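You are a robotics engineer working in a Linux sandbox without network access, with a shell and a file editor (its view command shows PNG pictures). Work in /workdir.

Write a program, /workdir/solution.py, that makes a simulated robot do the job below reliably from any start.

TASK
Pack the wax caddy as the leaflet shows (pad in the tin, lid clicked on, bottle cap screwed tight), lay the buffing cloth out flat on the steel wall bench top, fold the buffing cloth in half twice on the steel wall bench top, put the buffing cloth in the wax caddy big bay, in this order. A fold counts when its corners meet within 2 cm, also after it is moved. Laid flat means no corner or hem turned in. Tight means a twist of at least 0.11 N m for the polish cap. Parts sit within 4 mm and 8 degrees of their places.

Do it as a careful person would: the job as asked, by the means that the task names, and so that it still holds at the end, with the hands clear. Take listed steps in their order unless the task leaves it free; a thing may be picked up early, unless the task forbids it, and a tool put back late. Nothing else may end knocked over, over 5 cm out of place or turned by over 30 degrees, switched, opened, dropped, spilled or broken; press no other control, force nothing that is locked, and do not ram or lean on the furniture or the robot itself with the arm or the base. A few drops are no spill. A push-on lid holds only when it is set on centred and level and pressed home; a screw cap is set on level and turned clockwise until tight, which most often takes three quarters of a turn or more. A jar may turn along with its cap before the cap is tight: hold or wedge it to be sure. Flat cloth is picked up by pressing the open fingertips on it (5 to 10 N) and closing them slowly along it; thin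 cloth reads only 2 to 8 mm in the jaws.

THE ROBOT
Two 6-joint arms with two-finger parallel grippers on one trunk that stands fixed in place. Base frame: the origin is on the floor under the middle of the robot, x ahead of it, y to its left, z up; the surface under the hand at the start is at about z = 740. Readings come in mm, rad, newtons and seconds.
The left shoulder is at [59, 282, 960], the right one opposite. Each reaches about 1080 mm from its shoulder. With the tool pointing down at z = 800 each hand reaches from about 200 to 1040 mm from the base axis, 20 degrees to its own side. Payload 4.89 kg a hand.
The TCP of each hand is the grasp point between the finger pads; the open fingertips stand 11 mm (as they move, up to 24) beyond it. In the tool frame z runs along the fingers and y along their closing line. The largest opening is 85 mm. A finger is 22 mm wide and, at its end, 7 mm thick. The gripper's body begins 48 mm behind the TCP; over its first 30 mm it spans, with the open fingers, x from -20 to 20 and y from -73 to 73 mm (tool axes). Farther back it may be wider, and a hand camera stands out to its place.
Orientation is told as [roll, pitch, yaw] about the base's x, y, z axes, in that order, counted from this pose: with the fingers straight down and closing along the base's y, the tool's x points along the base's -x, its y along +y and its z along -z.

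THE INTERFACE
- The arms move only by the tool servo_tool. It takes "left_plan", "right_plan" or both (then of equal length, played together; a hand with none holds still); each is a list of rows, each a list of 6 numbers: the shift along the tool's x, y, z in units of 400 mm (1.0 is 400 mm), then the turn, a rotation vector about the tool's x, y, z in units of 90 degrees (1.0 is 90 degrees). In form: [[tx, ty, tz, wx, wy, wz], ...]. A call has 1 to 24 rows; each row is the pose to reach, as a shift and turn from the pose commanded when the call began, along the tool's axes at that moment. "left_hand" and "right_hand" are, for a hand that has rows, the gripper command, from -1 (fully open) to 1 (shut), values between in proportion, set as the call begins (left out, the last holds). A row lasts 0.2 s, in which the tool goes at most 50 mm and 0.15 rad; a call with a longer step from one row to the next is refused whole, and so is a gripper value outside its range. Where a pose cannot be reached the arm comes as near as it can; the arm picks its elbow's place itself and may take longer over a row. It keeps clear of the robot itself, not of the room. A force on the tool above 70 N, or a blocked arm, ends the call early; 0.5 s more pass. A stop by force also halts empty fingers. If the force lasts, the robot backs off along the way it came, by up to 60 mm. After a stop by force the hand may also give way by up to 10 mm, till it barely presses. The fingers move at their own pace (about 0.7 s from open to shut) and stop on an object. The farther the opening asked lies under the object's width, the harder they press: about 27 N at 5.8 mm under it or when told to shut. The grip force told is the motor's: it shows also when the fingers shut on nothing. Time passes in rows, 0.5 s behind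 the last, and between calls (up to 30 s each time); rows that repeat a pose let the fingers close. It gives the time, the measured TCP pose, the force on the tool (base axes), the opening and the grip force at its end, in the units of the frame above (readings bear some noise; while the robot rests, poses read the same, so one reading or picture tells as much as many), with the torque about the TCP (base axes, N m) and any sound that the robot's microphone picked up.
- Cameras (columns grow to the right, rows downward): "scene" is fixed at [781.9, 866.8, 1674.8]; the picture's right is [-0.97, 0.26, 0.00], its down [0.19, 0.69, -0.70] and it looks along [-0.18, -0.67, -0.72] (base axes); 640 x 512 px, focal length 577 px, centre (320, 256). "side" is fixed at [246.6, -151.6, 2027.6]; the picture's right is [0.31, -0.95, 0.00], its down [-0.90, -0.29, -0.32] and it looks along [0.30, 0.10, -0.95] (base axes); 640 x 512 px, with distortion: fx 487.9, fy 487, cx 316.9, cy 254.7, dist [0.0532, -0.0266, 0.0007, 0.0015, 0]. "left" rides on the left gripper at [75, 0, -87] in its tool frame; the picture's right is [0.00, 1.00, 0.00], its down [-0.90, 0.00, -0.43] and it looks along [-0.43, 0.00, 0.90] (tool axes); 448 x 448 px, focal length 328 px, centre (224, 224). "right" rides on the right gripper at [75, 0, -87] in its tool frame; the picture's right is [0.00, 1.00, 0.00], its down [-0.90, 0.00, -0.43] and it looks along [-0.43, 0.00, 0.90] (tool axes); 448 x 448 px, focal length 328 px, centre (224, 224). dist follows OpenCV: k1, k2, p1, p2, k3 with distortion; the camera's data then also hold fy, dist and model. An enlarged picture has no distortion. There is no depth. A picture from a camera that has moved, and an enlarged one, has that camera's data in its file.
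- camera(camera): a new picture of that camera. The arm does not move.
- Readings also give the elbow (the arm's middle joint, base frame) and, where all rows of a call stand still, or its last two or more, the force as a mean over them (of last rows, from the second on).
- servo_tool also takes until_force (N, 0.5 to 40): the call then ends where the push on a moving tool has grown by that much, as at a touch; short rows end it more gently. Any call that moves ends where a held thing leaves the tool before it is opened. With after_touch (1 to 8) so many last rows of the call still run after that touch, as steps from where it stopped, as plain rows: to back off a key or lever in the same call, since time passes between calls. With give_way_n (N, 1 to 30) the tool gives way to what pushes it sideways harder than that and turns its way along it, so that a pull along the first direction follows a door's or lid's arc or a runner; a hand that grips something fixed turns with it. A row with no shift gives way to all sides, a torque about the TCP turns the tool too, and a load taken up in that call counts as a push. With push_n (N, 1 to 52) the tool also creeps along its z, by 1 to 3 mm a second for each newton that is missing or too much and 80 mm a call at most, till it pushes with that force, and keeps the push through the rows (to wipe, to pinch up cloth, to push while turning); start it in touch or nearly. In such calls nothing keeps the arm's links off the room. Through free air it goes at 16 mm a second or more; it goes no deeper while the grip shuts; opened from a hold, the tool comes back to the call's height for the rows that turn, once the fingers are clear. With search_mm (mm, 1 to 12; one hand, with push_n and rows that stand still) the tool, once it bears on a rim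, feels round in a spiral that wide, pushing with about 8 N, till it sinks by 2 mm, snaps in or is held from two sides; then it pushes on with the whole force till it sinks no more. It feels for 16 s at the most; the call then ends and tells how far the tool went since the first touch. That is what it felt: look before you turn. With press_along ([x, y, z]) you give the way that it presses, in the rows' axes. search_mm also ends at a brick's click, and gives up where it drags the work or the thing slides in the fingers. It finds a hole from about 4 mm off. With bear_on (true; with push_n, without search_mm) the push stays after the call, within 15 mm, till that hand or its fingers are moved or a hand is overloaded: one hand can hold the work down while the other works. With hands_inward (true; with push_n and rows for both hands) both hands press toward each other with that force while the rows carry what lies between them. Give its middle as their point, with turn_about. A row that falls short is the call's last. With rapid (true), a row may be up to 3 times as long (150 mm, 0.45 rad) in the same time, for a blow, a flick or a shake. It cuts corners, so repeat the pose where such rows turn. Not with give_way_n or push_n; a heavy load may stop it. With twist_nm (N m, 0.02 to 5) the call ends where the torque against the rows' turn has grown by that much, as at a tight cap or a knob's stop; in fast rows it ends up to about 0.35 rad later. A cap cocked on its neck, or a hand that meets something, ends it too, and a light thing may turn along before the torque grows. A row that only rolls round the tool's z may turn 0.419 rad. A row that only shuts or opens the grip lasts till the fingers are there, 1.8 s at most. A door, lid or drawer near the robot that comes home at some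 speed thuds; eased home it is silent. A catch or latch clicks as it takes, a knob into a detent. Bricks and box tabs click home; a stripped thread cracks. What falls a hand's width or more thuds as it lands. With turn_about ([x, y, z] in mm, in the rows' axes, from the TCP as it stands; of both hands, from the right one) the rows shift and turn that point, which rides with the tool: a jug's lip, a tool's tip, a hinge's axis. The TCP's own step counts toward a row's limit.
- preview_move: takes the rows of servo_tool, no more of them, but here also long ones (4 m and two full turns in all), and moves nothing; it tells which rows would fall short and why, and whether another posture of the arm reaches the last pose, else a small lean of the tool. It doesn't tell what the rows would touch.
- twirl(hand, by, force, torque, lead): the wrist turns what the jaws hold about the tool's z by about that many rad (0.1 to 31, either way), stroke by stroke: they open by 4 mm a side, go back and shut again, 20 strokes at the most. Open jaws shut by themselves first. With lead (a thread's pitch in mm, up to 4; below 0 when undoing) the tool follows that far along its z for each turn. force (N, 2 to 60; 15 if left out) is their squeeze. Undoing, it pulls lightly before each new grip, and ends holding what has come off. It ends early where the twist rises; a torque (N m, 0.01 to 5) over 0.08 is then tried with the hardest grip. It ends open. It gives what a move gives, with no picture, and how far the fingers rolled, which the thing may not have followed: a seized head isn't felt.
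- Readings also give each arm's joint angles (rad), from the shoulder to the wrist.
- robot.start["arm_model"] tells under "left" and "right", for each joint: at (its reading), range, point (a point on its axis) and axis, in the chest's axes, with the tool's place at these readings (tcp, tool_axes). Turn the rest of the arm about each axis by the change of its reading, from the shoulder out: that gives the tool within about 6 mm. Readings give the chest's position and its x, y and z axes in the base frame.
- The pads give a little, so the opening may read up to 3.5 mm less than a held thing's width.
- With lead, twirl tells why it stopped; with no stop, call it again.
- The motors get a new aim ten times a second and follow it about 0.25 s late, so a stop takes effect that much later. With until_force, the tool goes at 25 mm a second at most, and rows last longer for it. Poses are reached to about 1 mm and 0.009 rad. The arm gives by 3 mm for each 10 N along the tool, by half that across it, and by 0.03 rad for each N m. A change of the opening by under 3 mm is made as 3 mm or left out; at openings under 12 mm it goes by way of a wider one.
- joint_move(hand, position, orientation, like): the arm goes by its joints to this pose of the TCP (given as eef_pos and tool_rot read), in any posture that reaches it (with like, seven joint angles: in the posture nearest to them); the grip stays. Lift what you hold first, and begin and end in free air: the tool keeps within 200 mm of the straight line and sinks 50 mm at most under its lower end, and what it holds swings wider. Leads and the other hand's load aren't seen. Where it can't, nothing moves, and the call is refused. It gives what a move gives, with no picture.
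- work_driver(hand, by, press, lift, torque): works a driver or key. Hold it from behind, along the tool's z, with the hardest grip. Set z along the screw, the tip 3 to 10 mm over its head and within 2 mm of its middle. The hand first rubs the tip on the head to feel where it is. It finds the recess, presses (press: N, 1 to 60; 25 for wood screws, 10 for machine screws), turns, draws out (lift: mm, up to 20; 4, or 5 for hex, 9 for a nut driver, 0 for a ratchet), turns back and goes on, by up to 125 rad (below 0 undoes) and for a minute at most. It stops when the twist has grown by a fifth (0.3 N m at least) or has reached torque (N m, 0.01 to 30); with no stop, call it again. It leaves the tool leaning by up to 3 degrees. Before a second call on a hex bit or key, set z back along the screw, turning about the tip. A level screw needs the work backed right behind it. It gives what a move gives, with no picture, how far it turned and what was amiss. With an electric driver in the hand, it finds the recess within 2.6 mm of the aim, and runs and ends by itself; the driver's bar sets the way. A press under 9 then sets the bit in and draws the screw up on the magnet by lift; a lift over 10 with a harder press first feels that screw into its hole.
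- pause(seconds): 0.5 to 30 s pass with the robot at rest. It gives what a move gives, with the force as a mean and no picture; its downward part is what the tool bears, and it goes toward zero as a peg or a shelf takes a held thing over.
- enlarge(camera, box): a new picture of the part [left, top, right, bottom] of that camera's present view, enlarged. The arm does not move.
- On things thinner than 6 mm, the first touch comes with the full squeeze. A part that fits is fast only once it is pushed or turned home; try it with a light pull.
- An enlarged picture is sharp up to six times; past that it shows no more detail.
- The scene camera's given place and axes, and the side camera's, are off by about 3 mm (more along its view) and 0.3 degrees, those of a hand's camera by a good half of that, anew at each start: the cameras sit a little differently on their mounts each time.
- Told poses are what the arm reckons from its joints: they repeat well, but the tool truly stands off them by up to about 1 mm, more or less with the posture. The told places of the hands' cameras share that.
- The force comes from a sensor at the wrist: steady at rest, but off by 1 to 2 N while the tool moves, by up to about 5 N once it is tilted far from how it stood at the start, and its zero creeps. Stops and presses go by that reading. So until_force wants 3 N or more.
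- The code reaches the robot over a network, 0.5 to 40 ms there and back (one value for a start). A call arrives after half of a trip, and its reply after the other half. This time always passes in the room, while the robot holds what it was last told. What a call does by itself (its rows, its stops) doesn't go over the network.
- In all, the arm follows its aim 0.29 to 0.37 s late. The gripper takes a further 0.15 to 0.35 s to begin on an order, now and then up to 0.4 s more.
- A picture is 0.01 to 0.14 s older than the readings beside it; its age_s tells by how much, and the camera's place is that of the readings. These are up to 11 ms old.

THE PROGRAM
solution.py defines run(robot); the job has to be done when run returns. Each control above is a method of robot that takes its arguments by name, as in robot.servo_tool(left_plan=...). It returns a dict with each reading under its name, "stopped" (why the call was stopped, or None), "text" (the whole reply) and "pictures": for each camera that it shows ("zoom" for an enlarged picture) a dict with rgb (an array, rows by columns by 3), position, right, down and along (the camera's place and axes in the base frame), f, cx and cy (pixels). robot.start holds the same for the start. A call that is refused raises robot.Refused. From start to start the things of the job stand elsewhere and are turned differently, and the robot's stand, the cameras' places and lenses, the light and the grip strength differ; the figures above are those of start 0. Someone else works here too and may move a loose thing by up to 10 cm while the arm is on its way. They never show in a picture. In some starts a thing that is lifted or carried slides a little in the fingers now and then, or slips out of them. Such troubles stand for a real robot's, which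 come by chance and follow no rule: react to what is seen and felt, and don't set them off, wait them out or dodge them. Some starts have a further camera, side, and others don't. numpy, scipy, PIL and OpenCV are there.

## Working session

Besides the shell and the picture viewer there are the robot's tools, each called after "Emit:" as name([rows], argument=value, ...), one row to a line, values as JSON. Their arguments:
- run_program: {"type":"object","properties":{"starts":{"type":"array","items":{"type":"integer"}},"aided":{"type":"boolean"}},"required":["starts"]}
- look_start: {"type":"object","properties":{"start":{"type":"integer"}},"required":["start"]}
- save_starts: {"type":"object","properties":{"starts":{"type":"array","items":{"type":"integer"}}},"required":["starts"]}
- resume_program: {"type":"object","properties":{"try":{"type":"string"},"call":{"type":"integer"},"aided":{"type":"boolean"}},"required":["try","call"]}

Start 0 reads:
t: 0.0
left_eef_pos: [604.6, 282.2, 993.2]
left_tool_rot: [0.0, 0.0, 0.0]
left_contact_force: [0.0, 0.0, 0.0]
left_wrist_torque: [0.0, 0.0, 0.0]
left_opening: 85.3
left_grip_force: 0.0
left_joint angles: [0.007, 0.19, 0.0, 1.752, 1.941, 1.571, 0.007]
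left_elbow: [140.0, 412.0, 1377.0]
right_eef_pos: [623.7, -223.0, 1069.5]
right_tool_rot: [0.0, -0.002, 0.0]
right_contact_force: [0.0, 0.0, 0.0]
right_wrist_torque: [0.0, 0.0, 0.0]
right_opening: 85.3
right_grip_force: 0.0
right_joint angles: [0.11, 0.225, 0.0, 1.506, 1.733, 1.571, 0.11]
right_elbow: [152.9, -403.0, 1374.0]
chest position: [-0.0, -0.0, 960.2]
chest axes: [[1.0, -0.0002, 0.0], [0.0002, 1.0, 0.0], [0.0, 0.0, 1.0]]
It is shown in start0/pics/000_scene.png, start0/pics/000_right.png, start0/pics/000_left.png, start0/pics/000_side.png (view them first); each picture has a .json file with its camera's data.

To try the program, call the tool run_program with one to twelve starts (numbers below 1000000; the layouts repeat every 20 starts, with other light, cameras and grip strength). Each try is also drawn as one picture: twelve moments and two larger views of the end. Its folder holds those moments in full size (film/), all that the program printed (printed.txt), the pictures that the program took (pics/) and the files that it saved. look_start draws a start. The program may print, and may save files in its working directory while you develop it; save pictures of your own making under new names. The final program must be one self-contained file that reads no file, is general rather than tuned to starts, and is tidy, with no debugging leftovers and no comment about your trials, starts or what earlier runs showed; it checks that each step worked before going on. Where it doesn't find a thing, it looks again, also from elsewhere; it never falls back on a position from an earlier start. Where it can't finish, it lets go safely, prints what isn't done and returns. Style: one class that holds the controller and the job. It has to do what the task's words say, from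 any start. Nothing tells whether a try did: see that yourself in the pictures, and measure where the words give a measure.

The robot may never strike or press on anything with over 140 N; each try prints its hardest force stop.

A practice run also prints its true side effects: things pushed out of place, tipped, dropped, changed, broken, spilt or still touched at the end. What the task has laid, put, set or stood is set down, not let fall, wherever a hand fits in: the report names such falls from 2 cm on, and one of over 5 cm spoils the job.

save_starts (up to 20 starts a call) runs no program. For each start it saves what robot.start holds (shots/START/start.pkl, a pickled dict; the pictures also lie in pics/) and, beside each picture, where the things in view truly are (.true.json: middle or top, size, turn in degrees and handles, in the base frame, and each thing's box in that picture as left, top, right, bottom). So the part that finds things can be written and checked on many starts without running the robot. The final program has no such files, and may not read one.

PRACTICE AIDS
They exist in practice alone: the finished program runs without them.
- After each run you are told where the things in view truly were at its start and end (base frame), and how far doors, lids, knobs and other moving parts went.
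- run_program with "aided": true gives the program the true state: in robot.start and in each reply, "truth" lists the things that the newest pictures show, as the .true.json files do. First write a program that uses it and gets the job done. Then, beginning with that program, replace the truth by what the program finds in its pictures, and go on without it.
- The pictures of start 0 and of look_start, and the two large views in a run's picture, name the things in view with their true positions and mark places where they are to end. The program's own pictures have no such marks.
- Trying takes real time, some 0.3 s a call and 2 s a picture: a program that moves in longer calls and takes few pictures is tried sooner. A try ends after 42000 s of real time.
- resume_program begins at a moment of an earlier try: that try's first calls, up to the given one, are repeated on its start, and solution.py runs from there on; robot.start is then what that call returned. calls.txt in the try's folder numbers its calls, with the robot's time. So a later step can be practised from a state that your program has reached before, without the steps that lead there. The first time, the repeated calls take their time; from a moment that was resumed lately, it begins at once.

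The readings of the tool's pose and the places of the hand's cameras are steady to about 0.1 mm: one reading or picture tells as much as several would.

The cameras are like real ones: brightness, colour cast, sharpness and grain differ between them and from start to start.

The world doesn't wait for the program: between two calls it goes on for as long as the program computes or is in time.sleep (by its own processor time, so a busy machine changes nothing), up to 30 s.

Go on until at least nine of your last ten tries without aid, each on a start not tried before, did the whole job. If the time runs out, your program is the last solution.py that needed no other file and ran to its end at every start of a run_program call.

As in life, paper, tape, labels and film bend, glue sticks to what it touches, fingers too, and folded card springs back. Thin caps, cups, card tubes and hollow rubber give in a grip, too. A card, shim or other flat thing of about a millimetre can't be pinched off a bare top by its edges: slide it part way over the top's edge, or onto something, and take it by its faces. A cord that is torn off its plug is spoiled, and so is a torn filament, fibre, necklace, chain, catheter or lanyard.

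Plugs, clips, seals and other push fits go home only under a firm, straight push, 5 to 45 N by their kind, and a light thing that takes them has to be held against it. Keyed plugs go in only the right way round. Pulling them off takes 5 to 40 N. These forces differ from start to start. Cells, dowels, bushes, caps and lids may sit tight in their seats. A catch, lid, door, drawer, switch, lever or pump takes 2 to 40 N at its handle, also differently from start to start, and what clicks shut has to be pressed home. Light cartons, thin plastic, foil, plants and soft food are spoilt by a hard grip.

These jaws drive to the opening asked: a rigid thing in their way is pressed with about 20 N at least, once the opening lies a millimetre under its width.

```bash
cd /workdir; ls -laR . | head -50; cat start0/pics/*.json | head -150; nproc; free -g; python3 -V
```

```text
.:
total 16
drwxr-xr-x  4 agent agent 4096 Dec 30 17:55 .
drwxr-xr-x 22 root  root  4096 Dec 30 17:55 ..
drwxr-xr-x  2 agent agent 4096 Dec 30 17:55 pics
drwxr-xr-x  3 agent agent 4096 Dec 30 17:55 start0

./pics:
total 8
drwxr-xr-x 2 agent agent 4096 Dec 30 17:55 .
drwxr-xr-x 4 agent agent 4096 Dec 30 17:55 ..

./start0:
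total 12
drwxr-xr-x 3 agent agent 4096 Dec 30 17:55 .
drwxr-xr-x 4 agent agent 4096 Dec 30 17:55 ..
drwxr-xr-x 2 agent agent 4096 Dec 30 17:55 pics

./start0/pics:
total 1512
drwxr-xr-x 2 agent agent   4096 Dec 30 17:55 .
drwxr-xr-x 3 agent agent   4096 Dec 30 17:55 ..
-rw-r--r-- 1 agent agent    194 Jan  1  1970 000_left.json
-rw-r--r-- 1 agent agent 299371 Jan  1  1970 000_left.png
-rw-r--r-- 1 agent agent    190 Jan  1  1970 000_right.json
-rw-r--r-- 1 agent agent 266468 Jan  1  1970 000_right.png
-rw-r--r-- 1 agent agent    195 Jan  1  1970 000_scene.json
-rw-r--r-- 1 agent agent 492298 Jan  1  1970 000_scene.png
-rw-r--r-- 1 agent agent    275 Jan  1  1970 000_side.json
-rw-r--r-- 1 agent agent 451660 Jan  1  1970 000_side.png
{"position": [529.3, 282.0, 1081.0], "right": [0.0011, 1.0, 0.0003], "down": [0.9025, -0.0012, 0.4306], "along": [0.4306, -0.0003, -0.9025], "f": 327.9, "cx": 224.0, "cy": 224.0, "age_s": 0.025}{"position": [549.6, -222.9, 1156.6], "right": [0.0015, 1.0, 0.0007], "down": [0.9018, -0.0015, 0.432], "along": [0.432, -0.0, -0.9018], "f": 327.9, "cx": 224.0, "cy": 224.0, "age_s": 0.048}{"position": [781.9, 866.8, 1674.8], "right": [-0.9661, 0.258, 0.0], "down": [0.1854, 0.6942, -0.6954], "along": [-0.1794, -0.6719, -0.7186], "f": 577.3, "cx": 320.0, "cy": 256.0, "age_s": 0.044}{"position": [246.6, -151.6, 2027.6], "right": [0.3079, -0.9514, 0.0], "down": [-0.9028, -0.2922, -0.3156], "along": [0.3003, 0.0972, -0.9489], "f": 487.9, "cx": 316.9, "cy": 254.7, "fy": 487.0, "dist": [0.0532, -0.0266, 0.0007, 0.0015, 0], "model": "radial", "age_s": 0.024}2
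               total        used        free      shared  buff/cache   available
Mem:               3           0           3           0           0           3
Swap:              0           0           0
Python 3.13.15
```

View /workdir/start0/pics/000_scene.png

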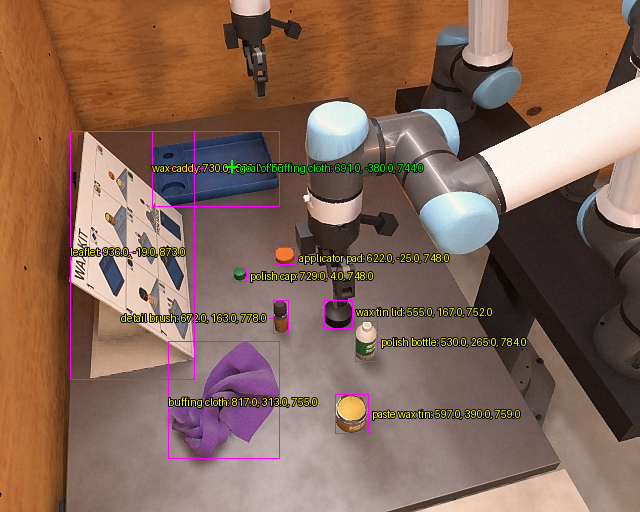

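View /workdir/start0/pics/000_right.png

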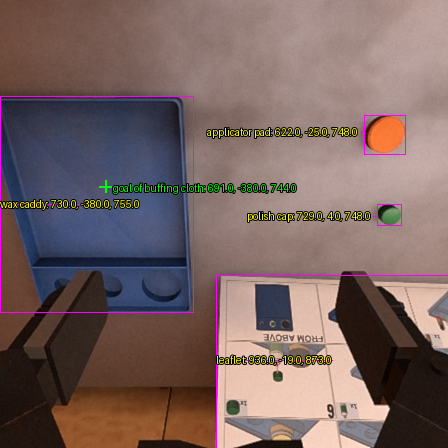

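View /workdir/start0/pics/000_left.png

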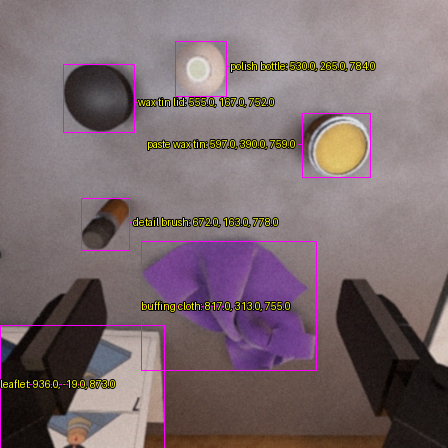

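View /workdir/start0/pics/000_side.png

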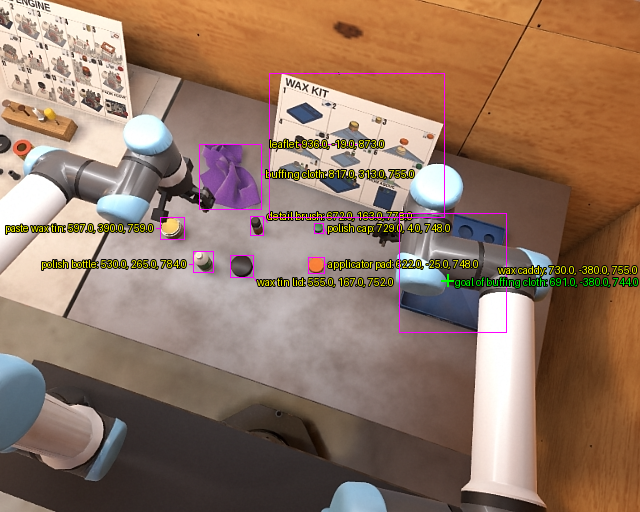

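Emit:
save_starts(starts=[0,1,2,3,4,5,6,7,8,9,10,11,12,13,14,15,16,17,18,19])

```text
shots/0: start.pkl, pics/000_scene.true.json, pics/000_right.true.json, pics/000_left.true.json, pics/000_side.true.json
shots/1: start.pkl, pics/000_scene.true.json, pics/000_right.true.json, pics/000_left.true.json, pics/000_side.true.json
shots/2: start.pkl, pics/000_scene.true.json, pics/000_right.true.json, pics/000_left.true.json, pics/000_side.true.json
shots/3: start.pkl, pics/000_scene.true.json, pics/000_right.true.json, pics/000_left.true.json, pics/000_side.true.json
shots/4: start.pkl, pics/000_scene.true.json, pics/000_right.true.json, pics/000_left.true.json, pics/000_side.true.json
shots/5: start.pkl, pics/000_scene.true.json, pics/000_right.true.json, pics/000_left.true.json, pics/000_side.true.json
shots/6: start.pkl, pics/000_scene.true.json, pics/000_right.true.json, pics/000_left.true.json, pics/000_side.true.json
shots/7: start.pkl, pics/000_scene.true.json, pics/000_right.true.json, pics/000_left.true.json, pics/000_side.true.json
shots/8: start.pkl, pics/000_scene.true.json, pics/000_right.true.json, pics/000_left.true.json, pics/000_side.true.json
shots/9: start.pkl, pics/000_scene.true.json, pics/000_right.true.json, pics/000_left.true.json, pics/000_side.true.json
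shots/10: start.pkl, pics/000_scene.true.json, pics/000_right.true.json, pics/000_left.true.json, pics/000_side.true.json
shots/11: start.pkl, pics/000_scene.true.json, pics/000_right.true.json, pics/000_left.true.json, pics/000_side.true.json
shots/12: start.pkl, pics/000_scene.true.json, pics/000_right.true.json, pics/000_left.true.json, pics/000_side.true.json
shots/13: start.pkl, pics/000_scene.true.json, pics/000_right.true.json, pics/000_left.true.json, pics/000_side.true.json
shots/14: start.pkl, pics/000_scene.true.json, pics/000_right.true.json, pics/000_left.true.json, pics/000_side.true.json
shots/15: start.pkl, pics/000_scene.true.json, pics/000_right.true.json, pics/000_left.true.json, pics/000_side.true.json
shots/16: start.pkl, pics/000_scene.true.json, pics/000_right.true.json, pics/000_left.true.json, pics/000_side.true.json
shots/17: start.pkl, pics/000_scene.true.json, pics/000_right.true.json, pics/000_left.true.json, pics/000_side.true.json
shots/18: start.pkl, pics/000_scene.true.json, pics/000_right.true.json, pics/000_left.true.json, pics/000_side.true.json
shots/19: start.pkl, pics/000_scene.true.json, pics/000_right.true.json, pics/000_left.true.json, pics/000_side.true.json
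```

```bash
cd /workdir; ls shots shots/0 shots/0/pics; cat shots/0/pics/*scene*.true.json; pip list 2>/dev/null
```

```text
shots:
0
1
10
11
12
13
14
15
16
17
18
19
2
3
4
5
6
7
8
9

shots/0:
pics
start.pkl

shots/0/pics:
000_left.json
000_left.png
000_left.true.json
000_right.json
000_right.png
000_right.true.json
000_scene.json
000_scene.png
000_scene.true.json
000_side.json
000_side.png
000_side.true.json
{"time_s": 0.0, "things": [{"name": "paste wax tin", "centre": [597.0, 390.0, 759.0], "size": [56.0, 56.0, 38.0], "yaw": 129.0, "tilt": 0, "foot_top_z": [740.0, 778.0], "box": [335, 394, 368, 433]}, {"name": "polish bottle", "centre": [530.0, 265.0, 784.0], "size": [38.0, 38.0, 89.0], "yaw": 117.0, "tilt": 0, "foot_top_z": [740.0, 829.0], "box": [355, 321, 377, 361]}, {"name": "detail brush", "centre": [672.0, 163.0, 778.0], "size": [27.0, 27.0, 76.0], "yaw": -102.0, "tilt": 0, "foot_top_z": [740.0, 816.0], "box": [273, 300, 288, 333]}, {"name": "applicator pad", "centre": [622.0, -25.0, 748.0], "size": [44.0, 44.0, 16.0], "yaw": 128.0, "tilt": 0, "foot_top_z": [740.0, 756.0], "box": [275, 247, 295, 264]}, {"name": "wax tin lid", "centre": [555.0, 167.0, 752.0], "size": [58.0, 58.0, 24.0], "yaw": 110.0, "tilt": 0, "foot_top_z": [740.0, 764.0], "box": [324, 300, 352, 328]}, {"name": "polish cap", "centre": [729.0, 4.0, 748.0], "size": [25.0, 25.0, 17.0], "yaw": -41.0, "tilt": 0, "foot_top_z": [740.0, 757.0], "box": [233, 267, 246, 281]}, {"name": "buffing cloth", "centre": [817.0, 313.0, 755.0], "corners": [[905.0, 299.0, 758.0], [848.0, 402.0, 753.0], [709.0, 301.0, 748.0], [752.0, 184.0, 750.0]], "top_z": 804.0, "own_corners": [[843.0, 354.0, 741.0], [905.0, 299.0, 758.0], [734.0, 218.0, 742.0], [780.0, 389.0, 741.0]], "lies_open": 0.3, "box": [168, 341, 279, 458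]}, {"name": "steel wall bench top", "top": [680.0, -45.0, 740.0], "size": [1190.0, 780.0], "yaw": -90.0}, {"name": "wax caddy big bay", "top": [691.0, -380.0, 744.0], "size": [212.0, 212.0], "yaw": -90.0}, {"name": "wax caddy", "centre": [730.0, -380.0, 755.0], "size": [222.0, 300.0, 30.0], "yaw": -90.0, "tilt": 0, "foot_top_z": [740.0, 770.0], "box": [152, 131, 279, 206]}, {"name": "leaflet", "centre": [936.0, -19.0, 873.0], "size": [420.0, 193.0, 265.0], "yaw": -93.0, "tilt": 0, "foot_top_z": [740.0, 1005.0], "box": [70, 131, 194, 379]}]}
```

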